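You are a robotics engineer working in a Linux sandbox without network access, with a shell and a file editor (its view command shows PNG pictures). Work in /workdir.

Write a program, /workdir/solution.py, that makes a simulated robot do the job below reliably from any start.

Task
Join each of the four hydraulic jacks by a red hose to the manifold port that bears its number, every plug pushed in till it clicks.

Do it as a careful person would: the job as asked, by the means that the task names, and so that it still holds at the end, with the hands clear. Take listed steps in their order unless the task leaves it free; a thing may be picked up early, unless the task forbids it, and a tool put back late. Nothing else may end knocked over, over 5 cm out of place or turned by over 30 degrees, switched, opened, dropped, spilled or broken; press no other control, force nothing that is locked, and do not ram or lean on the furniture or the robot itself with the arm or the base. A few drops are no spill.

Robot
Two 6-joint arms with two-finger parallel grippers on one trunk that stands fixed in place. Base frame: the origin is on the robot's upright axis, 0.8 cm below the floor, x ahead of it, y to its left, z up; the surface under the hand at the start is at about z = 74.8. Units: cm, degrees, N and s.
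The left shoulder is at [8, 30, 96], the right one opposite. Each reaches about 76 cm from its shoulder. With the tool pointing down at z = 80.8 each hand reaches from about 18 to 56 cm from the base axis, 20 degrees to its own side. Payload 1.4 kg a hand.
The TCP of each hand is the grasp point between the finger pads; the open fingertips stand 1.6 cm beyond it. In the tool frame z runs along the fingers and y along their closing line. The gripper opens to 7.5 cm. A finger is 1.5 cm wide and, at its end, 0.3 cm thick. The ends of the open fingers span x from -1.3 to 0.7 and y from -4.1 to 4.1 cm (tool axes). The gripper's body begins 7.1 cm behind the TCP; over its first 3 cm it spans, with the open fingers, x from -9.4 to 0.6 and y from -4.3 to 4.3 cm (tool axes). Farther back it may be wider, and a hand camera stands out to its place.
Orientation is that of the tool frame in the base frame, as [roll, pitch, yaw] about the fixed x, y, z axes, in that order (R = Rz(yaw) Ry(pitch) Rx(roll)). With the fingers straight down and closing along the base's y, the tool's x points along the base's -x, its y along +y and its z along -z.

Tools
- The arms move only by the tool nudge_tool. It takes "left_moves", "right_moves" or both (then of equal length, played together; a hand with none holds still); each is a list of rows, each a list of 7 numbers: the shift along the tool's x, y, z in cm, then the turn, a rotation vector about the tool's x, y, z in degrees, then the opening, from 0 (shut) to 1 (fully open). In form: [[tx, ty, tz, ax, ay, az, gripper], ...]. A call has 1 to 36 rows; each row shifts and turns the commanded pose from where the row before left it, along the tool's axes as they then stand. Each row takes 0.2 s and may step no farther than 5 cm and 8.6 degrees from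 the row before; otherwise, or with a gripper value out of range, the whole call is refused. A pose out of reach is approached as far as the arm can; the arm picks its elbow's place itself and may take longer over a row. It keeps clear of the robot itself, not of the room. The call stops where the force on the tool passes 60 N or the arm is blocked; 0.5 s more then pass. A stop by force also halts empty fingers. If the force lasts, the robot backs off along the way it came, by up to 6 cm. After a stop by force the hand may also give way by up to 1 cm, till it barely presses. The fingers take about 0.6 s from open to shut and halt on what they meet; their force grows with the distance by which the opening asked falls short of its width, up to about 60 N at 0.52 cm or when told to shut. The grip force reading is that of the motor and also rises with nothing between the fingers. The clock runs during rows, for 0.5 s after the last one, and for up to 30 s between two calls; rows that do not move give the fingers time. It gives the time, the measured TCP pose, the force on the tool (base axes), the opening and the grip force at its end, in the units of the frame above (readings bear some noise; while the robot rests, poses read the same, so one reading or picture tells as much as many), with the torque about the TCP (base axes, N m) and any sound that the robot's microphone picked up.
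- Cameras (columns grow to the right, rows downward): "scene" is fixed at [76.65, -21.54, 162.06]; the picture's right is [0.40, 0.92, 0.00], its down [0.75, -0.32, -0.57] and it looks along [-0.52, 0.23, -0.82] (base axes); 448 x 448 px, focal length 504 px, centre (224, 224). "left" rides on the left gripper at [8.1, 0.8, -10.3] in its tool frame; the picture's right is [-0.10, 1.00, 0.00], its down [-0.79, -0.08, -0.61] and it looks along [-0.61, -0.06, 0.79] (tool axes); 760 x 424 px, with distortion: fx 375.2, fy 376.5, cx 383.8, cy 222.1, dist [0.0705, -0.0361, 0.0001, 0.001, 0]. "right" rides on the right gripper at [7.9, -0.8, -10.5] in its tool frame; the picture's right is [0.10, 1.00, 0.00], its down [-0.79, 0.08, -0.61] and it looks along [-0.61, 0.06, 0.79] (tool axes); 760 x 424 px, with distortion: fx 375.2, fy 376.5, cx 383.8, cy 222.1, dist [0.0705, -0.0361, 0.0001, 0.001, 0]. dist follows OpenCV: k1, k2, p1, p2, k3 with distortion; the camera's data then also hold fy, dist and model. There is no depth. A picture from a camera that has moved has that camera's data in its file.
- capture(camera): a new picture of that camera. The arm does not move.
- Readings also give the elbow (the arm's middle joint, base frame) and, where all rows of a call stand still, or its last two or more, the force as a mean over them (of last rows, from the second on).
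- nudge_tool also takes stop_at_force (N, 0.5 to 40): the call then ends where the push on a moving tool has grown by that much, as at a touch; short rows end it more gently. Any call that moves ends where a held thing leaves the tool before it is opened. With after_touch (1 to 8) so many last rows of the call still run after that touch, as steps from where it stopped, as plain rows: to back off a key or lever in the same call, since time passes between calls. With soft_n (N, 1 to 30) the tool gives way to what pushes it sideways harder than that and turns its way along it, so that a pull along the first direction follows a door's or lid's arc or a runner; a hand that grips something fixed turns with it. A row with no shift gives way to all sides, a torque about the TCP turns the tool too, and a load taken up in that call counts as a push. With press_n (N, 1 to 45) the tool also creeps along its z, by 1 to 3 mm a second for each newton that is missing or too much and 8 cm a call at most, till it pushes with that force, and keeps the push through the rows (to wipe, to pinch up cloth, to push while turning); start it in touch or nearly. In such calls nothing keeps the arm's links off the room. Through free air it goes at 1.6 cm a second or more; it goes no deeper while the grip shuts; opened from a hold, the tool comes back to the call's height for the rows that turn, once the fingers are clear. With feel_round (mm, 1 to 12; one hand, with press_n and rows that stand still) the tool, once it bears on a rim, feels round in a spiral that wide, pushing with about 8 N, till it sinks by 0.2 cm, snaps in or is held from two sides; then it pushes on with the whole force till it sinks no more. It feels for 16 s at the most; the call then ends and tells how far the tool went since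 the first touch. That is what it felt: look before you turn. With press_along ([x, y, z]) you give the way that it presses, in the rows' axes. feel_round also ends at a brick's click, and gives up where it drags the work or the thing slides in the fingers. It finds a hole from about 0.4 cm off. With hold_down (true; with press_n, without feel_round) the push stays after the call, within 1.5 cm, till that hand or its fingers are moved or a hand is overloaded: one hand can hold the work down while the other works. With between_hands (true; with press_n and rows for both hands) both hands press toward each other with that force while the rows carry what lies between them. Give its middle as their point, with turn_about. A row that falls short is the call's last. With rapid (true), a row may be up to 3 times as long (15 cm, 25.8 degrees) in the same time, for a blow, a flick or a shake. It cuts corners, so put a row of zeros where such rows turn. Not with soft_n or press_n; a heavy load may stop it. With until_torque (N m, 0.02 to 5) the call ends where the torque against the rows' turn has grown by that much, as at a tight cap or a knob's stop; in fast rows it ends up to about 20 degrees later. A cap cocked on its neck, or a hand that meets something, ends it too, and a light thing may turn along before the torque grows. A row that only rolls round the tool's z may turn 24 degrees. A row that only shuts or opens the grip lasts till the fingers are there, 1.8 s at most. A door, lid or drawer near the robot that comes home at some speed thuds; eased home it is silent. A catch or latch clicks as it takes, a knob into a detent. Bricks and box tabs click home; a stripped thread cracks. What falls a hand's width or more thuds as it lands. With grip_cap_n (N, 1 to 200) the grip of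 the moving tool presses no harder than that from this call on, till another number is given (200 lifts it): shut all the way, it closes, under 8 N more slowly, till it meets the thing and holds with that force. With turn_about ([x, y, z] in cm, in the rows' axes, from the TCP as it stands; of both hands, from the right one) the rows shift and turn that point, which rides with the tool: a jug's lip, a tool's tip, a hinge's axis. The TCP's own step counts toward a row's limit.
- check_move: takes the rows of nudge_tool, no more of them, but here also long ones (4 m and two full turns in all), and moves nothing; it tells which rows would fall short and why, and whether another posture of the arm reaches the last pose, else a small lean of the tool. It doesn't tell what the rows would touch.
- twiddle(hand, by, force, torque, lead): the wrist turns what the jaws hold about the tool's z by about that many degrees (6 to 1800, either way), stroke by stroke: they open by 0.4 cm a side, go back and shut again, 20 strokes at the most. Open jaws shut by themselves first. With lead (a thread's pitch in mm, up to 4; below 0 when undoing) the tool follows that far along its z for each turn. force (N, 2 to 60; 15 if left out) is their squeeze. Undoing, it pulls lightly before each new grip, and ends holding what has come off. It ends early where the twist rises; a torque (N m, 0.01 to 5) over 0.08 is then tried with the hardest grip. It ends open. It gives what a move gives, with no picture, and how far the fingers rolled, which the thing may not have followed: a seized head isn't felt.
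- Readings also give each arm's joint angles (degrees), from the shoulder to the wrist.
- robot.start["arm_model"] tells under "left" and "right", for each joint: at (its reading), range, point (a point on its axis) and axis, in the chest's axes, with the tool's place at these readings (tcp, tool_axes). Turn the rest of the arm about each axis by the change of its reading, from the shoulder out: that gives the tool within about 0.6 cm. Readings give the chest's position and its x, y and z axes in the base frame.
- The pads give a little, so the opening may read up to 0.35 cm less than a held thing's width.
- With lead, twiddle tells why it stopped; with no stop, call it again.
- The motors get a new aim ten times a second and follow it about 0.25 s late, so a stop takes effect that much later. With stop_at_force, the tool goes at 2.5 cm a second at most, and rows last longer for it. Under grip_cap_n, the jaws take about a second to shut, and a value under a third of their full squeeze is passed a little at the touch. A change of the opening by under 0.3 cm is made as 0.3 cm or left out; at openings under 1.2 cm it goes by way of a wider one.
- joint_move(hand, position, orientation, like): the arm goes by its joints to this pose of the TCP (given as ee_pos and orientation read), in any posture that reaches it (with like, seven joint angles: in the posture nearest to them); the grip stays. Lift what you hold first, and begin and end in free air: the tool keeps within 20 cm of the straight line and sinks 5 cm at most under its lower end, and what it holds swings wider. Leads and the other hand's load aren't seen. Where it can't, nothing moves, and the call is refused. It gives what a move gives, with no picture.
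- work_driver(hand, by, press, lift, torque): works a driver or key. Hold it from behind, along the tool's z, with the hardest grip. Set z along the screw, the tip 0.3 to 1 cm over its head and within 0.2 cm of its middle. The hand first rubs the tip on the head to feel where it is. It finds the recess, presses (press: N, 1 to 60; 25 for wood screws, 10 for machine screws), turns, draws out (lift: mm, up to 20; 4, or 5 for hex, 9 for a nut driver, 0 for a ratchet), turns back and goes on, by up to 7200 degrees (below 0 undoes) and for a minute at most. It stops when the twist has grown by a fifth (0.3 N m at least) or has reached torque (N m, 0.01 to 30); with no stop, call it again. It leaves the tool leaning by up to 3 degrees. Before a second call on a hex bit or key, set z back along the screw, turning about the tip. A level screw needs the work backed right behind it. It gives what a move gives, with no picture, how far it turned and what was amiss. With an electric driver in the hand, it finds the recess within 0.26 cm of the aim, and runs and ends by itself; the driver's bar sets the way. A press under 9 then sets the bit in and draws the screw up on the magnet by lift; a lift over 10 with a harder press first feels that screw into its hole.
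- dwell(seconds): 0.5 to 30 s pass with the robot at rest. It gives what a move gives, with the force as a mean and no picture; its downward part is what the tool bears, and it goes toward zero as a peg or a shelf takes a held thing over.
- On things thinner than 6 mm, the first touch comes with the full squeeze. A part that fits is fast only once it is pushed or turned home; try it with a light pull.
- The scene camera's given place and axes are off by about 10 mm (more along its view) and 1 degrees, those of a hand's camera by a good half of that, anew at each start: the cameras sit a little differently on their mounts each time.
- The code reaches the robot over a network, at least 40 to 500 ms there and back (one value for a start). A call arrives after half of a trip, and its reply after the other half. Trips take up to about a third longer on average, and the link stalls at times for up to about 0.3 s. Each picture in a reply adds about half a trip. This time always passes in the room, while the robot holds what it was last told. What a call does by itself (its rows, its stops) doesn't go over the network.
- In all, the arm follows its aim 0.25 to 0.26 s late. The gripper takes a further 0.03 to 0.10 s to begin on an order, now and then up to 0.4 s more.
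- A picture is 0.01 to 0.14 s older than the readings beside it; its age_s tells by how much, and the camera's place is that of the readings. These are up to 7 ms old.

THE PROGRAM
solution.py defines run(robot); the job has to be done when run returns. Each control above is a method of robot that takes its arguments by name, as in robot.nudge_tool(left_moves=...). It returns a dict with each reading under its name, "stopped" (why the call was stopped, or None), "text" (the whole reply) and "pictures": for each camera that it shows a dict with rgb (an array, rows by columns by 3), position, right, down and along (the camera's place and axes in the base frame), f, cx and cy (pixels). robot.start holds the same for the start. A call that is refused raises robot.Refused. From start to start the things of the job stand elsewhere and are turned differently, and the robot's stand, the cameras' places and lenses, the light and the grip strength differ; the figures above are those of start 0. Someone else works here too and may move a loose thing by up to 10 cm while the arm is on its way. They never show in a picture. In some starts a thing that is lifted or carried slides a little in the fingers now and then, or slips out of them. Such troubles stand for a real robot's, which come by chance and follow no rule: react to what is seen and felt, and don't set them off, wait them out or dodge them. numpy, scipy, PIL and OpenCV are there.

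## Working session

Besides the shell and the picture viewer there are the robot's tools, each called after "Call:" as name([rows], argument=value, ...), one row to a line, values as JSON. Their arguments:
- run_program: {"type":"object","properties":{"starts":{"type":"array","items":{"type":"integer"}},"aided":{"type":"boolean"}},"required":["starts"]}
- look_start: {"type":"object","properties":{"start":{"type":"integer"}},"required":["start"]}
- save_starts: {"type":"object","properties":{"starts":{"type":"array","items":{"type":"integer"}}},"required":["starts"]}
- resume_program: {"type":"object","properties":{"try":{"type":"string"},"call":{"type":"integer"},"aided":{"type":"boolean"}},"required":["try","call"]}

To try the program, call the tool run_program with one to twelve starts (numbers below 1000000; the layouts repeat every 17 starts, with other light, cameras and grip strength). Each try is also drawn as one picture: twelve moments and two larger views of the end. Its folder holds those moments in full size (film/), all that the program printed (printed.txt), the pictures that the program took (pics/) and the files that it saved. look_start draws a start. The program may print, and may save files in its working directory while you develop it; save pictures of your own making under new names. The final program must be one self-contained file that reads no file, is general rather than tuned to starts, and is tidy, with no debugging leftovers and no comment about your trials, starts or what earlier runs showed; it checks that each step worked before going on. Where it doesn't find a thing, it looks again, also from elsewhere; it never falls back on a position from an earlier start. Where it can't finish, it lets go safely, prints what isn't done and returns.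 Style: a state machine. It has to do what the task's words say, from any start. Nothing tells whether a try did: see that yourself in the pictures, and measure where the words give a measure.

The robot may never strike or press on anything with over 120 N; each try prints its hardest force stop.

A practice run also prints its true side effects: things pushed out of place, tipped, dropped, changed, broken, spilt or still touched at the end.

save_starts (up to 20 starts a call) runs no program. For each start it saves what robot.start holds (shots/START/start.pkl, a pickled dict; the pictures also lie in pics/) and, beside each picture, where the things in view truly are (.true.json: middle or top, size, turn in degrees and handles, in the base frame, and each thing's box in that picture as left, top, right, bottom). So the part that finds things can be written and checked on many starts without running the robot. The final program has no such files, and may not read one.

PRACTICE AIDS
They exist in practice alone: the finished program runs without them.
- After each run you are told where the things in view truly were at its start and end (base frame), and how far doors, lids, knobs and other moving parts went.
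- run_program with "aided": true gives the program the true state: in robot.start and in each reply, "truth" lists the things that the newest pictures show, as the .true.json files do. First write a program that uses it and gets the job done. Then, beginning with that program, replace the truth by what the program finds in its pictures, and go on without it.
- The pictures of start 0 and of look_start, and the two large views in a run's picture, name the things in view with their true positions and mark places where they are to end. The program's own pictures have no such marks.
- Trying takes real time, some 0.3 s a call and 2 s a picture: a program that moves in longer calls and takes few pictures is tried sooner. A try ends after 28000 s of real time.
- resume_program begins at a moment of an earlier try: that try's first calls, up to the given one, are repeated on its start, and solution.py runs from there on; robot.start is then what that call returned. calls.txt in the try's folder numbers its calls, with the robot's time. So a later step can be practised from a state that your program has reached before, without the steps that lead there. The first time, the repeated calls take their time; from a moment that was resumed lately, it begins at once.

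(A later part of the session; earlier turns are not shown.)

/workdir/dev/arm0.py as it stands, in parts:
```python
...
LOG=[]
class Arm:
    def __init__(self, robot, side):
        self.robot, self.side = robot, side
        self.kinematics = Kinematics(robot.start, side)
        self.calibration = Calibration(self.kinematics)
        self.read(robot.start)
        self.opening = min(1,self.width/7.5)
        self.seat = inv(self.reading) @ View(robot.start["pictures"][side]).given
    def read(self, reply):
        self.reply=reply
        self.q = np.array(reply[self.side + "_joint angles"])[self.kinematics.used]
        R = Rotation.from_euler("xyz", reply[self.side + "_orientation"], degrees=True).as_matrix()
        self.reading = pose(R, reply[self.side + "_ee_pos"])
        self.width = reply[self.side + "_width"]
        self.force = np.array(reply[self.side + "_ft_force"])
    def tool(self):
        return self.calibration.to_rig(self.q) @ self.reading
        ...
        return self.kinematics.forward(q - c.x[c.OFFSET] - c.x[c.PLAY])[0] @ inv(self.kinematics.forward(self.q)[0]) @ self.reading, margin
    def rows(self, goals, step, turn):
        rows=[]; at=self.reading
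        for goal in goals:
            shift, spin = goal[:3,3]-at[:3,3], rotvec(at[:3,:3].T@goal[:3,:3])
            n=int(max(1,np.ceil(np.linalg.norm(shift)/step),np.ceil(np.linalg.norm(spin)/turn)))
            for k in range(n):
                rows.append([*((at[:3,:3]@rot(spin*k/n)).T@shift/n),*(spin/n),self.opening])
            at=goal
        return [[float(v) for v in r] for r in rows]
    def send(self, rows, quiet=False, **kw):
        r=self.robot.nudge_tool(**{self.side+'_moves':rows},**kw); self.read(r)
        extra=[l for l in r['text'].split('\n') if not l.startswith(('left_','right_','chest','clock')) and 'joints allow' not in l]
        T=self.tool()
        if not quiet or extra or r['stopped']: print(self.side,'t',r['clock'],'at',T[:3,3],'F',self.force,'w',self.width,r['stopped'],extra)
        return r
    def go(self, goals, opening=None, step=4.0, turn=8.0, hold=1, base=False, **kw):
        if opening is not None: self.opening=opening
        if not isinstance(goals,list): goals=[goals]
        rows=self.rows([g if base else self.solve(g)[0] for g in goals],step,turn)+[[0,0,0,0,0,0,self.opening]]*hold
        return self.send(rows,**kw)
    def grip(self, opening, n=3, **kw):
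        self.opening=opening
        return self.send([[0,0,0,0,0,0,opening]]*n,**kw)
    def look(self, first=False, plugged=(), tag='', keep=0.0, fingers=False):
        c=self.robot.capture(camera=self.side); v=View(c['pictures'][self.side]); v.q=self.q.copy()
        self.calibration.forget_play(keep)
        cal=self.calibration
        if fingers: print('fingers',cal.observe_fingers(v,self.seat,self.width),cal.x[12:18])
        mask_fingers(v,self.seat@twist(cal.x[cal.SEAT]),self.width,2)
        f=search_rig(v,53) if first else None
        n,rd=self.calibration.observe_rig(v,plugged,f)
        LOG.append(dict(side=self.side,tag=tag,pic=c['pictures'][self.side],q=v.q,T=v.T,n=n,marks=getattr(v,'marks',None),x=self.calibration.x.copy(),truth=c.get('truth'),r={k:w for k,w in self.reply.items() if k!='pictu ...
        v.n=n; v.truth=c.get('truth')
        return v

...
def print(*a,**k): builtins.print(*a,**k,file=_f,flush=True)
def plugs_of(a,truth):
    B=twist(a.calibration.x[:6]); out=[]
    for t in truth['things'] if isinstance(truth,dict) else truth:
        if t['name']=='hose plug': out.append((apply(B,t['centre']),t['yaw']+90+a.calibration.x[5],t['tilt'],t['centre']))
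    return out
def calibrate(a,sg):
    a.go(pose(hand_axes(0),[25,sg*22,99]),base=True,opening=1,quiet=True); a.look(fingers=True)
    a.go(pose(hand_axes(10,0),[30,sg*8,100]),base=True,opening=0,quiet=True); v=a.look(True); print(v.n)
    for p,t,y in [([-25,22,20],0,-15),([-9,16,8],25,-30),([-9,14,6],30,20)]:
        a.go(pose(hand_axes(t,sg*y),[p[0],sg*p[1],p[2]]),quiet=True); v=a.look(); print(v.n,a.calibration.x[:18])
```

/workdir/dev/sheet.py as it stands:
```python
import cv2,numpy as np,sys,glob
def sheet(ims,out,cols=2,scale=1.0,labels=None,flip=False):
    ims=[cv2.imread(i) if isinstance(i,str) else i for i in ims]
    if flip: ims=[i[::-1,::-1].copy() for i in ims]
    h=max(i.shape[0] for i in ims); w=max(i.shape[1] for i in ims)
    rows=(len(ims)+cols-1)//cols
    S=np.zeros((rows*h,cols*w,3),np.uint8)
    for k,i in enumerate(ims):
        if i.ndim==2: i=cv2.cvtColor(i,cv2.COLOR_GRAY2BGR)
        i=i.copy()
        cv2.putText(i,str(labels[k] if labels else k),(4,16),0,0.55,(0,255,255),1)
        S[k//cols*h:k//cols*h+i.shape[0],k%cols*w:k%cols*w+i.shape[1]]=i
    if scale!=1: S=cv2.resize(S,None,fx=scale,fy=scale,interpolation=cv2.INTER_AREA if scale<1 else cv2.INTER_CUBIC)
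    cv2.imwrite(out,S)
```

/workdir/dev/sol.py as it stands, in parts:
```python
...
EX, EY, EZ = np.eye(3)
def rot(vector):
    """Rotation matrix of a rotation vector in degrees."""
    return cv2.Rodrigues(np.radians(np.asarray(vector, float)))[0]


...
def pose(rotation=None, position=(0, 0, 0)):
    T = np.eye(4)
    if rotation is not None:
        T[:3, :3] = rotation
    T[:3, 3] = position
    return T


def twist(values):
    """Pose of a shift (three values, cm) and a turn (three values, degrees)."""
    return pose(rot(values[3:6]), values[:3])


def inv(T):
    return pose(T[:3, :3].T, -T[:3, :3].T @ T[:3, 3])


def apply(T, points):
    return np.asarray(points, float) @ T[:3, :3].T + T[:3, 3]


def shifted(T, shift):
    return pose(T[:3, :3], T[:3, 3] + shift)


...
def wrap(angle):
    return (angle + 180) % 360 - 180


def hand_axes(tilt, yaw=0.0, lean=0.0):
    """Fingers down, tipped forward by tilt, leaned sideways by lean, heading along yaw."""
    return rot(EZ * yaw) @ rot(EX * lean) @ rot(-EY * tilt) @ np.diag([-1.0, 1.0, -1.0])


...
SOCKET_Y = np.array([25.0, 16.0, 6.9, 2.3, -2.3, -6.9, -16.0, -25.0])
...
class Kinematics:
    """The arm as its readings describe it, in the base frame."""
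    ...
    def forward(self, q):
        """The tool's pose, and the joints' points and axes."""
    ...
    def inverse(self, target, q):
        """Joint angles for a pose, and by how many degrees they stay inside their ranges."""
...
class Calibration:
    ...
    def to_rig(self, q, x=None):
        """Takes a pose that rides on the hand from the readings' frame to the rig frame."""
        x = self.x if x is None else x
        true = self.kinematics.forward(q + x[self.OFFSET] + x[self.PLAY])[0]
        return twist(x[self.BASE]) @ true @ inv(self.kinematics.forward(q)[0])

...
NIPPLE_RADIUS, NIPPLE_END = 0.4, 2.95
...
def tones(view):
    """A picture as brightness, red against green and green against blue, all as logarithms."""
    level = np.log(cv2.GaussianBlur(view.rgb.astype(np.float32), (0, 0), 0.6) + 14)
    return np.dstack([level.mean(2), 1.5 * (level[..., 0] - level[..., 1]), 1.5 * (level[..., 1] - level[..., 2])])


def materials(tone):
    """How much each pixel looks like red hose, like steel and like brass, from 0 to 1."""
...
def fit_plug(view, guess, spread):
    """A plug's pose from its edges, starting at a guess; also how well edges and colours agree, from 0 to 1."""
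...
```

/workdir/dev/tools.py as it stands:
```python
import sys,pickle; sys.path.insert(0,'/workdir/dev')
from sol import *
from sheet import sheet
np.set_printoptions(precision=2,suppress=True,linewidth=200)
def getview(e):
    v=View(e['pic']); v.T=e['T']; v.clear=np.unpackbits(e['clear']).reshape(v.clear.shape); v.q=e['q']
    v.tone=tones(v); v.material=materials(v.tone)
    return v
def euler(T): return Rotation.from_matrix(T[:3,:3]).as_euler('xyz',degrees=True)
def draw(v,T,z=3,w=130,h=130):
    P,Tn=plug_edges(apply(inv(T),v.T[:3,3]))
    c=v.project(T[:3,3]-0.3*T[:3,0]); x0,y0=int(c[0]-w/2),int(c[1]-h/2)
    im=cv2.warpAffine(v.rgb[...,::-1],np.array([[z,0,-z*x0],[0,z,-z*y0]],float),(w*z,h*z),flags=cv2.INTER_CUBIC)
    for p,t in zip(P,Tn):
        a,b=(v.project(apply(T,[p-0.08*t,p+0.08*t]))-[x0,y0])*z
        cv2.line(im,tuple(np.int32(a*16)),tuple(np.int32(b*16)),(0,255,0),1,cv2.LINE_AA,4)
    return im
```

```bash
cd /workdir; cat > dev/t_stiff.py <<'EOF'
from tools import *
st,L=pickle.load(open('runs/005_start0/log.pkl','rb'))
K=Kinematics(st,'left')
print(K.points,K.axes,K.limits.T,K.tool[:3,3])
for a,b in ((13,23),(32,42)):
    cmd=L[a]['reading'].copy(); fw=cmd[:3,:3].T@(twist(L[a]['x'][:6])[:3,:3].T@EX)
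    for i in range(a,b):
        e=L[i]
        if i>a: cmd=cmd@pose(None,0.35*fw)
        qc,_=K.inverse(cmd@inv(L[a]['reading'])@K.forward(L[a]['q'])[0],e['q'])
        T,p,ax=K.forward(e['q']); J=np.vstack([np.cross(ax,T[:3,3]-p).T/100,ax.T])
        F=np.r_[e['r'].get('left_mean force',e['r']['left_ft_force']),e['r']['left_torque']]
        print(i,'dq',qc-e['q'],'tau',-J.T@F,'F',F[:3])
EOF
python3 dev/t_stiff.py
```

```text
[[  6.    30.    91.91]
 [  8.    30.    96.  ]
 [ 19.95  30.05 119.54]
 [ 44.16  30.13 112.45]
 [ 48.14  30.15 105.07]
 [ 44.21  30.16 101.52]] [[ 0.    0.   -1.  ]
 [-0.    1.    0.  ]
 [-0.    1.    0.  ]
 [-0.    1.    0.  ]
 [ 1.    0.    0.  ]
 [-0.   -0.01  1.  ]] [[-148.  -88.    2.  -88.    2. -118.]
 [ 173.  118.  175.   88.  178.  118.]] [39.87 30.23 88.4 ]
13 dq [0. 0. 0. 0. 0. 0.] tau [ 0.18 -0.22  0.11  0.16 -0.06 -0.01] F [ 1.   0.1 -1. ]
14 dq [-0.11  0.04 -0.27  0.2  -0.11 -0.19] tau [ 0.02 -0.62 -1.12 -0.59  0.01  0.03] F [-2.32  0.82 -0.65]
15 dq [-0.22  0.09 -0.06  0.11 -0.21 -0.17] tau [-0.02 -0.41 -0.8  -0.42  0.   -0.  ] F [-1.83  0.49 -0.38]
16 dq [-0.23  0.04 -0.25 -0.08 -0.22 -0.25] tau [ 0.09 -0.33 -0.72 -0.39 -0.04  0.02] F [-1.63  0.73 -0.23]
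17 dq [-0.33 -0.02 -0.44 -0.55 -0.22 -0.23] tau [-0.07 -0.47 -0.9  -0.5  -0.    0.  ] F [-2.    0.39 -0.35]
18 dq [-0.43 -0.16 -0.65 -0.93 -0.02 -0.3 ] tau [-0.08 -0.56 -0.97 -0.52  0.02  0.05] F [-2.05  0.53 -0.55]
19 dq [-0.53 -0.21 -0.86 -1.3   0.08 -0.37] tau [-0.39 -0.74 -1.41 -0.74  0.14  0.01] F [-3.47  0.18 -0.7 ]
20 dq [-0.52 -0.15 -0.99 -1.76  0.38 -0.24] tau [-0.23 -0.57 -1.31 -0.78  0.06  0.02] F [-3.33  0.46 -0.04]
21 dq [-0.61  0.01 -1.12 -2.51  0.49 -0.31] tau [-0.37 -0.74 -1.66 -0.94  0.12  0.  ] F [-4.33  0.42 -0.25]
22 dq [-0.69 -0.33 -0.76 -3.15  0.59 -0.37] tau [-0.41 -1.33 -1.87 -0.99  0.2  -0.  ] F [-3.63  0.15 -1.71]
32 dq [0. 0. 0. 0. 0. 0.] tau [-0.23 -0.45  0.01  0.13  0.1  -0.08] F [ 0.7 -1.1 -1.4]
33 dq [-0.07  0.2  -0.57  0.3  -0.13 -0.05] tau [ 0.05 -0.56 -0.9  -0.47 -0.08  0.09] F [-1.71  1.09 -0.62]
34 dq [-0.14  0.12 -0.35  0.41 -0.05 -0.09] tau [-0.19 -0.52 -0.91 -0.49  0.02 -0.01] F [-2.21  0.59 -0.51]
35 dq [-0.2   0.13 -0.45 -0.26  0.03 -0.13] tau [-0.22 -0.48 -0.81 -0.44  0.06 -0.02] F [-2.    0.43 -0.49]
36 dq [-0.37  0.14 -0.55 -0.93  0.21 -0.17] tau [-0.21 -0.75 -1.06 -0.53  0.03  0.  ] F [-2.25  0.6  -0.99]
37 dq [-0.42  0.28 -0.68 -1.5   0.68 -0.1 ] tau [-0.65 -0.52 -1.06 -0.61  0.23 -0.04] F [-3.2   0.06 -0.28]
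38 dq [-0.47  0.11 -0.71 -1.96  0.86 -0.03] tau [-0.56 -0.75 -1.65 -1.02  0.22  0.06] F [-4.46  1.1  -0.09]
39 dq [-0.62  0.04 -0.75 -2.71  1.04 -0.06] tau [-0.65 -1.48 -1.94 -1.03  0.28  0.02] F [-4.02  0.56 -1.87]
40 dq [-0.37 -0.02 -0.8  -2.54  1.13 -0.09] tau [-0.8  -0.87 -1.8  -1.02  0.28  0.02] F [-5.22  0.87 -0.49]
41 dq [-0.61  0.23 -1.07 -3.18  1.01 -0.11] tau [-0.77 -0.92 -2.19 -1.33  0.26  0.06] F [-6.38  1.56 -0.04]
```

```bash
cd /workdir; python3 - <<'EOF'
s=open('dev/arm0.py').read()
s=s.replace("        self.opening = min(1,self.width/7.5)\n","        self.opening = min(1,self.width/7.5); self.command=self.reading.copy()\n")
s=s.replace("""; self.read(r)
        extra""","""; self.read(r)
        for row in rows: self.command=self.command@twist(row[:6])
        extra""")
s=s.replace("        v.n=n; v.truth","        v.tone=tones(v); v.material=materials(v.tone); LOG[-1]['command']=self.command.copy()\n        v.n=n; v.truth")
open('dev/arm0.py','w').write(s)
EOF
cat > solution.py <<'EOF'
import sys; sys.path.insert(0,'/workdir/dev')
from arm0 import *
TZ=-4.65
def euler(T): return Rotation.from_matrix(T[:3,:3]).as_euler('xyz',degrees=True)
def run(robot):
  try:
    A={s:Arm(robot,s) for s in ('left','right')}
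    A['right'].go(pose(hand_axes(5),[28,-35,100]),base=True,quiet=True)
    a=A['left']; calibrate(a,1)
    plugged=[]
    def cycle(near,k,mode,tilt=30):
        y=SOCKET_Y[k]
        a.go(pose(hand_axes(0),[-25,12,20]),opening=0,quiet=True); v=a.look(plugged=plugged); P=plugs_of(a,v.truth)
        c,h,t,_=min(P,key=lambda p:np.linalg.norm(p[0][:2]-near)); h=wrap(2*h)/2; print('plug',c,h,t)
        T=pose(rot(EZ*h),np.r_[c[:2]+[-0.2,0.5],TZ+0.95])
        def G(): 
            d=T[:3,0]; return pose(hand_axes(tilt,np.degrees(np.arctan2(d[1],d[0]))),np.r_[(T[:3,3]-0.3*d)[:2],TZ+1.75])
        a.go(shifted(G(),EZ*3.5),opening=0.5); v=a.look(tag='above',plugged=plugged)
        T,q=fit_plug(v,T,[0.5,0.5,0.15,3,3,5]); print('table',T[:3,3],euler(T),q)
        a.go(shifted(G(),EZ*0.5),step=2); a.go(G(),step=1)
        a.grip(0,4); a.go(shifted(G(),EZ*8),step=2); v=a.look(tag='lift',plugged=plugged)
        H=pose(hand_axes(tilt).T,[0.4,0,0.6])
        def held(tag,keep=0.7):
            nonlocal H
            v=a.look(tag=tag,keep=keep,plugged=plugged)
            P,q=fit_plug(v,a.tool()@H,[0.4,0.1,0.3,4,4,2]); H=inv(a.tool())@P
            print('  ',tag,v.n,'tip',apply(P,NIPPLE_END*EX)-[0,y,0],'ang',euler(P),'H',H[:3,3],euler(pose(hand_axes(tilt))@H),round(q,2))
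            return P
        held('lift')
        def at(x): return pose(None,[x-NIPPLE_END,y,0])@inv(H)
        a.go([shifted(at(-2.5),EZ*3),at(-2)],step=2); held('front',0)
        for x in (-1.4,-0.9,-0.6,-0.4,-0.3):
            a.go(at(x),step=1); held('servo')
        fw=[float(u) for u in a.reading[:3,:3].T@(a.calibration.to_rig(a.q)[:3,:3].T@EX)]
        x0,c0=a.calibration.x.copy(),a.calibration.cov.copy()
        still=[[0,0,0,0,0,0,0]]
        if mode==0:
            for f in (5,10,20,30,40):
                r=a.send(still*10,press_n=f,press_along=fw); held('press%d'%f)
                if 'click' in r['text']: break
        if mode==1:
            for f in (15,30,42):
                r=a.send(still*10,press_n=f,press_along=fw,feel_round=3); held('feel%d'%f)
                if 'click' in r['text']: break
        a.calibration.x,a.calibration.cov=x0,c0
        a.grip(0.45,3); v=a.look(tag='open',plugged=plugged)
        a.go(shifted(a.tool(),[-2,0,7]),step=2); v=a.look(tag='after',plugged=plugged)
        for p in plugs_of(a,v.truth): print(p[0],p[3],end=';')
        print(); plugged.append(k)
    cycle([-3,10],1,0)
    cycle([-4,3],2,1)
    a.go(pose(hand_axes(0),[-25,12,20]),opening=0,quiet=True); v=a.look()
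  finally:
    pickle.dump((robot.start,LOG),open('log.pkl','wb'))
EOF
```

```text
(no output)
```

Call:
run_program(starts=[0], aided=true)

```text
start 0: the program ran to its end; ended at 127 s after 81 calls; force stops 0; side effects: none; picture: runs/006_start0/film.png
truly, at the start (base frame, cm): red hydraulic hose middle [30.1, 24.3, 75.4]; hose plug middle [42.0, 24.1, 75.8], turned -74.0 degrees; hose plug middle [40.6, 29.7, 75.8], turned -80.0 degrees; red hydraulic hose middle [34.3, 7.8, 75.4]; hose plug middle [45.2, 3.1, 75.8], turned -99.0 degrees; hose plug middle [46.2, 10.1, 75.8], turned -93.0 degrees; red hydraulic hose middle [28.7, -2.9, 75.5]; hose plug middle [39.4, -0.5, 76.0], turned 112.0 degrees; hose plug middle [39.9, -3.7, 75.8], turned 78.0 degrees; red hydraulic hose middle [29.6, -12.9, 75.9]; hose plug middle [40.6, -13.9, 76.0], turned -105.0 degrees; hose plug middle [38.7, -21.2, 75.8], turned -132.0 degrees; top plate middle [40.5, 41.0, 75.9], turned -88.0 degrees; gear wheel middle [24.8, 46.0, 75.5], turned -68.0 degrees; candle holder middle [33.5, 56.3, 76.0], turned -88.0 degrees
truly, at the end (base frame, cm): red hydraulic hose middle [30.1, 24.4, 75.4]; hose plug middle [41.9, 24.1, 75.8], turned -75.0 degrees; hose plug middle [40.6, 29.7, 75.8], turned -80.0 degrees; red hydraulic hose middle [35.2, 10.6, 76.5]; hose plug middle [47.3, 8.1, 79.6], turned -89.0 degrees; hose plug middle [45.1, 17.9, 75.8], turned -71.0 degrees; red hydraulic hose middle [28.7, -2.9, 75.5]; hose plug middle [39.4, -0.5, 76.0], turned 112.0 degrees; hose plug middle [39.9, -3.7, 75.8], turned 78.0 degrees; red hydraulic hose middle [29.6, -12.9, 75.9]; hose plug middle [40.6, -13.9, 76.0], turned -105.0 degrees; hose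 plug middle [38.7, -21.2, 75.8], turned -132.0 degrees; top plate middle [40.5, 41.0, 75.9], turned -88.0 degrees; gear wheel middle [24.8, 46.0, 75.5], turned -68.0 degrees
```

```bash
cd /workdir; tail -n +7 runs/006_start0/log.txt | cut -c1-400
```

```text
left t 16.8 at [-3.48  8.49  1.31] F [ 0.1  0.2 -0.7] w 3.8 None []
table [-2.98  8.94 -3.67] [-0.24 -0.98 -4.54] 0.9368754542790927
left t 18.2 at [-2.88  8.82 -2.33] F [ 0.6  0.1 -0.2] w 3.8 None []
left t 19.2 at [-3.28  9.04 -2.98] F [0.6 0.1 2.2] w 3.8 None []
left t 20.8 at [-3.26  8.97 -2.94] F [0.2 0.2 0.5] w 2.09 None []
left t 22.6 at [-3.75  9.29  4.09] F [ 0.3  0.5 -1.7] w 2.09 None []
   lift 6 tip [-0.59 -6.8   3.36] ang [ 0.65 -0.16 -4.28] H [0.21 0.04 0.69] [-0.16 -1.47  0.23] 0.9
left t 25.0 at [-4.76 15.68  1.26] F [-1.6  0.2 -0.5] w 2.09 None []
   front 5 tip [-1.69 -0.49  0.66] ang [-0.78 -0.04 -0.56] H [0.2  0.03 0.69] [-0.54 -0.82 -0.31] 0.87
left t 26.3 at [-4.73 15.8   0.77] F [-0.6  0.2 -0.6] w 2.09 None []
   servo 6 tip [-1.58 -0.19  0.06] ang [ 0.01 -0.09  0.12] H [0.13 0.04 0.74] [-0.26 -1.07 -0.09] 0.81
left t 27.6 at [-4.15 16.05  0.6 ] F [-3.  -0.1  0.3] w 2.09 None []
   servo 5 tip [-1.04  0.11 -0.06] ang [ 0.26 -0.37  0.26] H [0.19 0.03 0.72] [-0.28 -1.6  -0.22] 0.84
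left t 28.9 at [-3.67 15.9   0.77] F [-0.6 -0.7 -0.4] w 2.09 None []
   servo 4 tip [-0.53 -0.04  0.01] ang [ 0.24  0.04 -0.  ] H [0.2  0.03 0.71] [ 0.   -1.5  -0.14] 0.9
left t 30.1 at [-3.59 15.92  0.75] F [-0.4 -0.4 -0.1] w 2.09 None []
   servo 4 tip [-0.45 -0.06  0.02] ang [-0.05 -0.03 -0.46] H [0.18 0.04 0.72] [-0.26 -1.51 -0.12] 0.89
left t 31.6 at [-3.41 15.92  0.74] F [ 2.1 -1.2 -1.3] w 2.09 None []
   servo 4 tip [-0.28 -0.02 -0.05] ang [-0.13  0.44 -0.53] H [0.18 0.04 0.72] [-0.34 -1.39 -0.31] 0.91
left t 34.4 at [-3.11 16.23 -0.05] F [-3.   0.8 -0.6] w 2.09 None []
   press5 5 tip [ 0.    0.12 -1.08] ang [-0.01  5.06 -0.53] H [0.11 0.   0.82] [-0.82 -0.38 -0.16] 0.81
left t 37.3 at [-2.11 16.44 -0.28] F [-8.   0.7  1.2] w 2.09 None []
   press10 5 tip [ 1.03  0.37 -1.7 ] ang [ 0.45  9.4  -1.16] H [0.03 0.01 0.99] [-1.13 -0.21 -0.19] 0.82
left t 40.2 at [-2.21 16.51  0.01] F [-17.6   1.4   9. ] w 2.09 None []
   press20 5 tip [ 0.57  0.38 -1.82] ang [ 0.81 19.09 -2.87] H [0.05 0.01 0.97] [-1.13  0.18 -0.35] 0.86
left t 43.0 at [-2.69 16.57  0.9 ] F [-29.8   2.2  14.2] w 2.09 None []
   press30 5 tip [-0.31  0.57 -1.46] ang [ 2.77 29.15 -1.45] H [0.09 0.03 0.96] [-0.54  0.77 -0.07] 0.86
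left t 44.9 at [-4.51 16.66  2.05] F [ 3.6 -1.2 -0.6] w 2.09 stopped in row 6 (left hand): the arm was blocked (hand on something outside); the commanded pose is now the measured one ['stops so far: 1', 'stopped in row 6 (left hand): the arm was blocked (hand on something outside); the commanded pose is now the measured one']
   press40 4 tip [-1.61  0.71 -0.84] ang [ 2.68 35.25 -1.53] H [-0.26 -0.04  0.88] [-0.83 -1.71  0.25] 0.87
left t 46.5 at [-3.07 16.65  1.37] F [ 1.6 -0.9  0.3] w 3.38 None ['stops so far: 1']
left t 48.3 at [-4.63 16.53  7.95] F [ 1.3 -0.1  0.7] w 3.38 None ['stops so far: 1']
[-6.12 22.46 -3.25] [41.9, 24.1, 75.8];[-7.16 28.12 -3.26] [40.6, 29.7, 75.8];[-7.19  5.59 -3.22] [41.6, 7.2, 75.8];[-4.1  16.16 -3.24] [44.2, 17.9, 75.8];[-9.73 -2.   -3.  ] [39.4, -0.5, 76.0];[-9.38 -5.22 -3.19] [39.9, -3.7, 75.8];[ -9.14 -15.44  -2.98] [40.6, -13.9, 76.0];[-11.37 -22.65  -3.16] [38.7, -21.2, 75.8];
left t 50.7 at [-24.98  11.94  20.17] F [-0.8  1.5 -1.1] w 0.0 None ['stops so far: 1']
plug [-7.18  5.59 -3.22] -28.623205577911946 90
left t 53.0 at [-7.68  6.23  0.95] F [-0.2  0.1  1.2] w 3.8 None ['stops so far: 1']
table [-7.59  6.26 -3.63] [ -0.64  -0.52 -27.08] 0.9417295167222619
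left t 54.5 at [-8.04  6.36 -2.49] F [-2.4  1.8  0.4] w 3.8 None ['stops so far: 1']
left t 55.5 at [-7.93  6.46 -2.86] F [-0.5  0.9  3.5] w 3.8 None ['stops so far: 1']
left t 57.0 at [-7.86  6.47 -2.85] F [-0.1  0.4 -0.6] w 2.09 None ['stops so far: 1']
left t 58.6 at [-8.05  6.74  4.19] F [ 0.3  0.2 -0.8] w 2.09 None ['stops so far: 1']
   lift 3 tip [-5.1  -1.57  3.21] ang [ -1.24   1.61 -27.06] H [ 0.04 -0.    0.93] [-1.65  0.42 -0.54] 0.79
left t 61.0 at [-5.2   6.6   1.65] F [-0.3 -0.5 -0.6] w 2.09 None ['stops so far: 1']
   front 3 tip [-2.04 -0.38  0.99] ang [ 0.9  -1.53  0.27] H [0.16 0.04 0.76] [-0.14 -0.56  0.1 ] 0.84
left t 62.5 at [-4.82  6.96  0.52] F [-0.8  0.2 -0.4] w 2.09 None ['stops so far: 1']
   servo 4 tip [-1.61  0.15 -0.22] ang [0.39 0.01 0.47] H [0.14 0.04 0.78] [-0.32 -0.51  0.17] 0.85
left t 63.7 at [-4.05  6.78  0.75] F [-0.2  0.2 -0.1] w 2.09 None ['stops so far: 1']
   servo 4 tip [-0.9  -0.1   0.06] ang [-0.06 -0.66  0.08] H [0.17 0.02 0.72] [-0.05 -1.04  0.34] 0.82
left t 65.0 at [-3.72  6.78  0.74] F [ 0.6  1.2 -0.9] w 2.09 None ['stops so far: 1']
   servo 3 tip [-0.52 -0.07 -0.01] ang [-0.21  0.28 -0.27] H [0.16 0.07 0.76] [-0.15 -0.81  0.36] 0.78
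left t 66.2 at [-3.6   6.84  0.74] F [-0.9  0.2 -0.7] w 2.09 None ['stops so far: 1']
   servo 3 tip [-0.4  -0.02 -0.04] ang [-0.26  0.08 -0.34] H [0.16 0.05 0.81] [-0.47 -0.92  0.11] 0.85
left t 67.5 at [-3.44  6.88  0.84] F [-0.8 -0.4 -0.1] w 2.09 None ['stops so far: 1']
   servo 4 tip [-0.24  0.01  0.08] ang [-0.18 -0.16 -0.11] H [ 0.17 -0.    0.74] [-0.56 -0.86 -0.08] 0.84
left t 86.5 at [-1.83  7.18  1.03] F [-13.2  -2.1   6.4] w 2.09 None ['the left tool went since the first touch: [0.45, 0.05, 0.01]', 'stops so far: 1']
   feel15 4 tip [0.93 0.05 0.24] ang [ 1.45  1.54 -1.44] H [0.14 0.01 0.71] [-0.99 -4.31  0.49] 0.84
left t 103.5 at [-2.1   7.    1.05] F [-12.2  -0.4  -0.5] w 2.09 None ['the left tool went since the first touch: [0.09, 0.03, -0.04]', 'stops so far: 1']
   feel30 4 tip [1.09 0.03 0.08] ang [ 0.27  2.15 -1.94] H [0.13 0.04 0.87] [-1.49 -4.37  0.27] 0.78
left t 120.6 at [-2.01  6.97  1.03] F [-11.    0.2   0.3] w 2.09 None ['the left tool went since the first touch: [0.09, 0.01, -0.01]', 'stops so far: 1']
   feel42 4 tip [1.13 0.   0.12] ang [-0.4   1.34 -2.33] H [0.12 0.01 0.83] [-2.1  -6.17  0.05] 0.82
left t 122.2 at [-0.36  7.53  1.46] F [-13.4   1.8   1.3] w 3.38 None ['stops so far: 1']
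left t 124.0 at [ 1.63  7.09 10.35] F [ 1.1 -0.1 -0.4] w 3.38 None ['stops so far: 1']
[-6.11 22.45 -3.21] [41.9, 24.1, 75.8];[-7.15 28.11 -3.22] [40.6, 29.7, 75.8];[-1.45  6.23  0.61] [47.3, 8.1, 79.6];[-3.2  16.11 -3.2 ] [45.1, 17.9, 75.8];[-9.75 -2.   -2.96] [39.4, -0.5, 76.0];[-9.4  -5.22 -3.15] [39.9, -3.7, 75.8];[ -9.17 -15.44  -2.93] [40.6, -13.9, 76.0];[-11.41 -22.65  -3.12] [38.7, -21.2, 75.8];
left t 126.5 at [-25.08  11.89  20.3 ] F [ 1.2  0.8 -0.6] w 0.0 None ['stops so far: 1']
```

```bash
cd /workdir; python3 - <<'EOF'
s=open('dev/arm0.py').read()
s=s.replace("'left_','right_','chest','clock')","'left_','right_','chest','clock','stops so far')")
s=s.replace("    def rows(self, goals, step, turn):\n        rows=[]; at=self.reading","    def rows(self, goals, step, turn, at=None):\n        rows=[]; at=self.reading if at is None else at")
s=s.replace("        for row in rows: self.command=self.command@twist(row[:6])\n","        for row in rows: self.command=self.command@twist(row[:6])\n        if 'measured one' in r['text']: self.command=self.reading.copy()\n")
open('dev/arm0.py','w').write(s)
s=open('solution.py').read()
i=s.index("        if mode==0:"); j=s.index("        a.calibration.x,a.calibration.cov=x0,c0")
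s=s[:i]+'''        for x in (0.1,0.5,0.9):
            a.go(at(x),step=0.3); held('enter')
        K=a.kinematics; q0=a.q.copy(); Tq,p,ax=K.forward(q0); off=inv(Tq)@a.reading
        qc=K.inverse(a.command@inv(off),q0)[0]; print('qc-q',qc-q0)
        B=a.calibration.to_rig(a.q); tip=apply(a.reading@H,NIPPLE_END*EX); d=B[:3,:3].T@EX
        J=np.cross(ax,tip-p).T/100
        dq=np.degrees(J.T@d/np.array([80,80,80,10,10,10.]))
        print('dq/N',dq)
        for f in range(4,45,4):
            goals=[K.forward(qc+dq*g)[0]@off for g in (f-2,f)]
            r=a.send(a.rows(goals,2,4,a.command)+still*2); held('push%d'%f); print('     dq',a.q-q0,r.get('left_mean force'))
            if 'click' in r['text'] or r['stopped']: break
        if not r['stopped']:
            a.send(a.rows([K.forward(a.q+qc-q0)[0]@off],2,4,a.command)+still*2); held('relax')
        a.go(shifted(a.tool(),[-1.5,0,0]),step=1); held('pull')
        a.go(shifted(a.tool(),[1.5,0,0]),step=1); held('back')
'''+s[j:]
open('solution.py','w').write(s)
EOF
```

```text
(no output)
```

Call:
run_program(starts=[0], aided=true)

```text
start 0: the program ran to its end; ended at 95 s after 109 calls; force stops 0; side effects: none; picture: runs/007_start0/film.png
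truly, at the start (base frame, cm): red hydraulic hose middle [30.1, 24.3, 75.4]; hose plug middle [42.0, 24.1, 75.8], turned -74.0 degrees; hose plug middle [40.6, 29.7, 75.8], turned -80.0 degrees; red hydraulic hose middle [34.3, 7.8, 75.4]; hose plug middle [45.2, 3.1, 75.8], turned -99.0 degrees; hose plug middle [46.2, 10.1, 75.8], turned -93.0 degrees; red hydraulic hose middle [28.7, -2.9, 75.5]; hose plug middle [39.4, -0.5, 76.0], turned 112.0 degrees; hose plug middle [39.9, -3.7, 75.8], turned 78.0 degrees; red hydraulic hose middle [29.6, -12.9, 75.9]; hose plug middle [40.6, -13.9, 76.0], turned -105.0 degrees; hose plug middle [38.7, -21.2, 75.8], turned -132.0 degrees; top plate middle [40.5, 41.0, 75.9], turned -88.0 degrees; gear wheel middle [24.8, 46.0, 75.5], turned -68.0 degrees; candle holder middle [33.5, 56.3, 76.0], turned -88.0 degrees
truly, at the end (base frame, cm): red hydraulic hose middle [30.1, 24.3, 75.4]; hose plug middle [42.0, 24.1, 75.8], turned -74.0 degrees; hose plug middle [40.6, 29.7, 75.8], turned -80.0 degrees; red hydraulic hose middle [35.7, 14.3, 76.5]; hose plug middle [46.7, 9.8, 75.8], turned -96.0 degrees; hose plug middle [47.4, 17.2, 79.6], turned -88.0 degrees; red hydraulic hose middle [28.7, -2.9, 75.5]; hose plug middle [39.4, -0.5, 76.0], turned 112.0 degrees; hose plug middle [39.9, -3.7, 75.8], turned 78.0 degrees; red hydraulic hose middle [29.6, -12.9, 75.9]; hose plug middle [40.6, -13.9, 76.0], turned -105.0 degrees; hose plug middle [38.7, -21.2, 75.8], turned -132.0 degrees; top plate middle [40.5, 41.0, 75.9], turned -88.0 degrees; gear wheel middle [24.8, 46.0, 75.5], turned -68.0 degrees
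```

```bash
cd /workdir; tail -n +22 $(ls -d runs/*_start0 | tail -1)/log.txt | cut -c1-260 | grep -v "servo\|lift\|front"
```

```text
left t 29.9 at [-3.15 15.89  0.88] F [-0.4  0.4  0. ] w 2.09 None []
left t 31.1 at [-3.45 15.98  0.62] F [ 0.5  0.4 -0.3] w 2.09 None []
left t 32.5 at [-3.08 16.03  0.8 ] F [-2.2  1.5 -0.5] w 2.09 None []
   enter 5 tip [ 0.03 -0.03  0.08] ang [-0.07  0.12 -0.17] H [ 0.21 -0.07  0.71] [ 0.16 -1.02  0.06] 0.88
left t 34.0 at [-2.7  16.15  0.92] F [-3.5  1.   1.5] w 2.09 None []
   enter 5 tip [ 0.31 -0.01  0.21] ang [-1.02  0.33 -1.12] H [0.25 0.01 0.68] [-0.91 -1.04 -0.65] 0.81
left t 35.6 at [-2.68 15.99  0.96] F [-3.4  0.5  3.2] w 2.09 None []
   enter 5 tip [ 0.38 -0.02  0.18] ang [-0.46  1.35 -0.55] H [0.24 0.01 0.68] [-0.76 -0.72 -0.6 ] 0.8
qc-q [-0.05  1.07 -0.48 -2.38  1.02  0.09]
dq/N [-0.11 -0.11 -0.27 -1.29  0.35  0.  ]
left t 37.3 at [-2.49 16.04  1.  ] F [-6.7  1.2  2. ] w 2.09 None []
   push4 5 tip [ 0.42 -0.02  0.21] ang [-0.19  0.7  -0.56] H [0.27 0.01 0.67] [-0.78 -0.88 -0.87] 0.82
     dq [ 0.1  0.   0.2 -0.6  0.6  0.2] [-6.68, 0.33, 1.88]
left t 38.9 at [-2.17 16.01  0.97] F [-6.6  0.6 -2. ] w 2.09 None []
   push8 5 tip [0.79 0.12 0.36] ang [ 1.81 -2.03  1.28] H [0.18 0.04 0.6 ] [ 1.21 -2.96  0.85] 0.81
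     dq [ 0.   0.2  0.1 -1.6  1.   0.2] [-9.04, 1.14, -1.63]
left t 40.6 at [-2.01 15.99  0.94] F [-12.5   0.2  -0.5] w 2.09 None []
   push12 5 tip [1.   0.1  0.29] ang [ 1.9  -1.84  1.2 ] H [0.19 0.07 0.7 ] [ 1.09 -2.47  0.71] 0.81
     dq [ 0.   0.4 -0.2 -1.9  1.3  0.2] [-13.59, 0.18, -1.46]
left t 42.2 at [-1.93 15.98  0.9 ] F [-17.3   1.2   1.8] w 2.09 None []
   push16 5 tip [1.05 0.08 0.28] ang [ 1.74 -1.87  0.98] H [0.2  0.05 0.65] [ 0.86 -2.42  0.49] 0.82
     dq [ 0.   0.5 -0.4 -2.2  1.5  0.2] [-17.96, 0.67, 0.83]
left t 43.9 at [-1.9  15.96  0.93] F [-18.8   0.5  -0.9] w 2.09 None []
   push20 5 tip [1.06 0.08 0.27] ang [ 1.29 -1.56  1.07] H [0.23 0.05 0.64] [ 0.36 -2.04  0.46] 0.82
     dq [-0.1  0.5 -0.4 -2.4  1.7  0.3] [-20.08, -0.23, -2.18]
left t 45.6 at [-2.36 15.92  0.59] F [ 0.8 -0.5 -4.4] w 2.09 stopped in row 4 (left hand): the arm was blocked; the commanded pose is now the measured one ['stopped in row 4 (left hand): the arm was blocked; the commanded pose is now the measured one']
   push24 5 tip [1.38 0.07 0.17] ang [ 1.19 -0.72  0.86] H [0.19 0.03 0.72] [ 0.56 -0.9   0.32] 0.77
     dq [ 0.   0.8 -0.3 -2.   1.1  0. ] [-23.63, 0.03, -3.37]
left t 47.1 at [-1.87 15.77  0.87] F [ 9.9 -2.8 -4.9] w 2.09 None []
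   pull 5 tip [1.4  0.05 0.18] ang [-0.04 -2.53  1.28] H [0.19 0.01 0.73] [-0.14 -0.44  0.21] 0.77
left t 48.6 at [-1.61 16.2   0.74] F [-1.4  0.4 -0.1] w 2.09 None []
   back 4 tip [1.39 0.07 0.17] ang [ 0.66 -0.97  1.08] H [0.23 0.05 0.7 ] [ 0.04 -0.45  0.32] 0.75
left t 50.2 at [-1.41 16.01  1.03] F [-0.6 -0.3 -0.2] w 3.38 None []
left t 52.0 at [-3.37 16.06  7.45] F [0.1 0.5 0.5] w 3.38 None []
[-5.9  22.41 -3.27] [42.0, 24.1, 75.8];[-7.04 28.07 -3.28] [40.6, 29.7, 75.8];[-5.42  3.16 -3.23] [43.4, 4.9, 75.8];[-0.83 15.27  0.54] [47.4, 17.2, 79.6];[-9.67 -2.04 -3.02] [39.4, -0.5, 76.0];[-9.32 -5.26 -3.21] [39.9, -3.7, 75.8];[ -9.1  -15.48  -2.99] [40.
plug [-5.4   3.14 -3.23] -30.740652860928485 90
left t 57.0 at [-6.23  3.46  1.21] F [-0.9  0.7  1. ] w 3.8 None []
table [-5.92  3.91 -3.63] [ -0.7   -0.45 -29.17] 0.9684411380439997
left t 58.4 at [-5.8   3.65 -2.25] F [0.7 0.8 0.6] w 3.8 None []
left t 59.4 at [-6.11  4.11 -2.87] F [-0.8  0.6  3.4] w 3.8 None []
left t 60.9 at [-6.12  4.08 -2.87] F [-0.3  0.  -0.1] w 2.09 None []
left t 62.5 at [-6.57  4.42  4.03] F [ 0.1 -0.9 -0.8] w 2.09 None []
left t 64.9 at [-4.89  6.63  1.51] F [-0.3 -0.5 -0.5] w 2.09 None []
left t 66.4 at [-4.54  7.12  0.73] F [-0.1  0.3 -0.5] w 2.09 None []
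left t 67.6 at [-3.94  6.77  0.79] F [-0.3  0.7 -0.6] w 2.09 None []
left t 68.8 at [-3.72  6.88  0.74] F [-1.3  0.6 -0.8] w 2.09 None []
left t 70.1 at [-3.56  6.84  0.74] F [-0.5  0.7 -1. ] w 2.09 None []
left t 71.3 at [-3.31  6.9   0.72] F [ 0.6  0.2 -0.4] w 2.09 None []
left t 72.5 at [-3.21  6.94  0.68] F [ 0.1  1.  -0.4] w 2.09 None []
   enter 4 tip [-0.1   0.19 -0.11] ang [0.72 0.45 0.61] H [0.25 0.02 0.73] [-0.57 -1.27  0.01] 0.83
left t 74.3 at [-3.03  7.02  0.55] F [-5.4  2.3  0.6] w 2.09 None []
   enter 3 tip [ 0.01  0.03 -0.3 ] ang [ 0.57  1.9  -0.3 ] H [0.21 0.01 0.76] [-0.73 -0.72 -0.15] 0.82
left t 76.1 at [-3.05  6.94  0.5 ] F [-3.1  1.2  0.4] w 2.09 None []
   enter 4 tip [-0.03  0.06 -0.36] ang [ 0.86  1.5  -0.31] H [0.23 0.01 0.71] [-0.49 -0.95  0.04] 0.87
qc-q [-0.12 -0.21  0.21 -2.06 -0.49 -0.2 ]
dq/N [-0.17 -0.1  -0.23 -1.16  0.52  0.  ]
left t 77.7 at [-3.01  7.01  0.45] F [-6.5 -0.7 -0.3] w 2.09 None []
   push4 4 tip [-0.02  0.08 -0.41] ang [ 1.33  1.51 -0.31] H [0.21 0.04 0.74] [-0.03 -0.82  0.32] 0.83
     dq [ 0.   0.   0.2 -0.4  0.1 -0.2] [-7.57, -0.18, 0.5]
left t 79.4 at [-3.    6.99  0.46] F [-11.6   0.   -0.4] w 2.09 None []
   push8 4 tip [-0.03  0.08 -0.39] ang [ 1.43  1.23 -0.39] H [0.2  0.02 0.72] [-0.03 -1.06  0.25] 0.88
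     dq [-0.1 -0.1  0.2 -0.7  0.3 -0.2] [-11.82, 0.11, 0.77]
left t 81.0 at [-2.98  6.95  0.48] F [-15.3  -0.3   0.7] w 2.09 None []
   push12 4 tip [-0.03  0.08 -0.39] ang [ 1.09  1.19 -0.37] H [0.23 0.06 0.76] [-0.41 -1.02  0.23] 0.89
     dq [-0.1 -0.1  0.2 -0.9  0.5 -0.2] [-14.82, -0.38, 1.49]
left t 82.7 at [-3.04  6.96  0.47] F [-17.9  -0.5  -0.9] w 2.09 None []
   push16 4 tip [-0.03  0.08 -0.4 ] ang [ 1.15  1.2  -0.36] H [0.22 0.08 0.73] [-0.36 -1.07  0.29] 0.87
     dq [-0.2 -0.1  0.  -0.8  0.6 -0.2] [-19.35, 0.78, -1.0]
left t 84.3 at [-2.98  6.98  0.45] F [-22.9  -0.3   0. ] w 2.09 None []
   push20 4 tip [-0.03  0.08 -0.4 ] ang [ 1.28  1.37 -0.57] H [0.23 0.02 0.71] [-0.32 -0.83  0.23] 0.83
     dq [-0.3 -0.1  0.1 -1.1  0.7 -0.4] [-23.31, -0.24, -0.54]
left t 86.1 at [-5.12  7.52 -0.27] F [-1.9  0.8 -1. ] w 2.09 stopped in row 4 (left hand): the arm was blocked; the commanded pose is now the measured one ['stopped in row 4 (left hand): the arm was blocked; the commanded pose is now the measured one']
   push24 4 tip [-1.25  0.7  -0.96] ang [1.94 4.18 0.06] H [-0.18 -0.12  0.77] [-0.71 -1.87  0.86] 0.8
     dq [-0.1 -0.2  0.8  2.7 -1.1 -0.3] [-23.26, -2.89, -0.22]
left t 87.5 at [-4.23  7.4   0.04] F [-1.2  1.  -1.1] w 2.09 None []
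   pull 4 tip [-0.76  0.68 -0.82] ang [1.99 1.94 0.62] H [ 0.18 -0.03  0.83] [-0.07  0.33  0.08] 0.82
left t 89.0 at [-3.03  7.38  0.33] F [-3.5  0.3 -0.6] w 2.09 None []
   back 4 tip [-0.05  0.31 -0.42] ang [ 1.11  1.09 -0.56] H [0.2  0.03 0.72] [-0.79 -1.3  -0.21] 0.85
left t 90.6 at [-2.39  7.12  0.64] F [-0.2 -0.4  1. ] w 3.38 None []
left t 92.4 at [-4.3   7.25  7.17] F [ 0.   0.4 -0.5] w 3.38 None []
[-5.92 22.39 -3.28] [42.0, 24.1, 75.8];[-7.06 28.05 -3.29] [40.6, 29.7, 75.8];[-1.89  7.88 -3.24] [46.7, 9.8, 75.8];[-0.85 15.25  0.54] [47.4, 17.2, 79.6];[-9.66 -2.06 -3.01] [39.4, -0.5, 76.0];[-9.31 -5.28 -3.2 ] [39.9, -3.7, 75.8];[ -9.09 -15.51  -2.98] [40.
```

```bash
cd /workdir; ls runs/007_start0 runs/007_start0/film; python3 -c "
import pickle,sys,numpy as np,cv2
sys.path.insert(0,'dev')
from tools import *
st,L=pickle.load(open('runs/007_start0/log.pkl','rb'))
keys=set()
for e in L: keys|=set(e['r'])
print(keys)
i=[i for i,e in enumerate(L) if e['tag']=='push24'][0]
print(L[i]['r']['text'])
ims=[]
for j in (i+4,i+6,i+7,len(L)-1):
    v=getview(L[j]); T,q=fit_plug(v,pose(None,[-1.5,16,0]),[0.3,0.1,0.1,20,2,2]); print(j,L[j]['tag'],apply(T,NIPPLE_END*EX),euler(T),q); ims.append(draw(v,T,5,100,100))
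sheet(ims,'v/a.png',4,1,None,True)
"; grep -n -i "click\|sound" runs/007_start0/calls.txt | head
```

```text
runs/007_start0:
calls.txt
film
film.png
log.pkl
log.txt
pics
printed.txt
solution.py

runs/007_start0/film:
00_0s.png
01_6s.png
02_18s.png
03_25s.png
04_36s.png
05_42s.png
06_54s.png
07_61s.png
08_73s.png
09_78s.png
10_91s.png
11_95s.png
{'stopped', 'left_ft_force', "left joints allow a turn about the tool's z of", 'left_joint angles', 'left_width', 'left_torque', 'stops so far', 'right_joint angles', 'truth', 'right_ee_pos', 'right_width', 'right_ft_force', 'right_elbow', 'left_orientation', 'clock', 'left_elbow', 'left_ee_pos', 'text', 'chest position', 'right_orientation', 'chest axes', 'stopped in row 4 (left hand)', 'right_torque', 'right_mean force', 'right_grip_force', 'left_grip_force', 'left_mean force'}
clock: 45.6
left_ee_pos: [47.07, 17.1, 80.53]
left_orientation: [-178.0, 31.2, -176.0]
left_ft_force: [0.8, -0.5, -4.4]
left_mean force: [-23.63, 0.03, -3.37]
left_torque: [0.06, 0.13, -0.02]
left_width: 2.09
left_grip_force: 59.3
left_joint angles: [19.3, 29.2, 0.0, 112.8, 8.3, 100.0, 20.1]
left_elbow: [20.0, 25.1, 119.1]
right_ee_pos: [27.9, -35.02, 99.9]
right_orientation: [-179.6, 4.6, 179.8]
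right_ft_force: [-0.2, 0.0, 0.2]
right_mean force: [0.29, 0.64, -0.13]
right_torque: [0.01, 0.05, 0.02]
right_width: 7.49
right_grip_force: 0.0
right_joint angles: [-11.2, -5.0, 0.0, 104.4, 76.0, 89.5, -10.9]
right_elbow: [5.71, -29.9, 122.3]
left joints allow a turn about the tool's z of: [140.0, -100.0]
chest position: [0.03, -0.0, 96.0]
chest axes: [[1.0, 0.0, -0.0002], [0.0, 1.0, 0.0], [0.0002, 0.0, 1.0]]
stops so far: 1
stopped in row 4 (left hand): the arm was blocked; the commanded pose is now the measured one
27 after [ 1.48 16.02  0.25] [ 0.76 -2.02  0.9 ] 0.9354838709677419
29 above [ 1.45 16.    0.  ] [0. 0. 0.] 0.0
30 lift [ 1.48 15.94  0.18] [ 0.7  -1.35 -0.26] 0.7638888888888888
51  [ 1.39 15.96  0.02] [19.19 -0.41 -0.1 ] 0.8329043785730997
```

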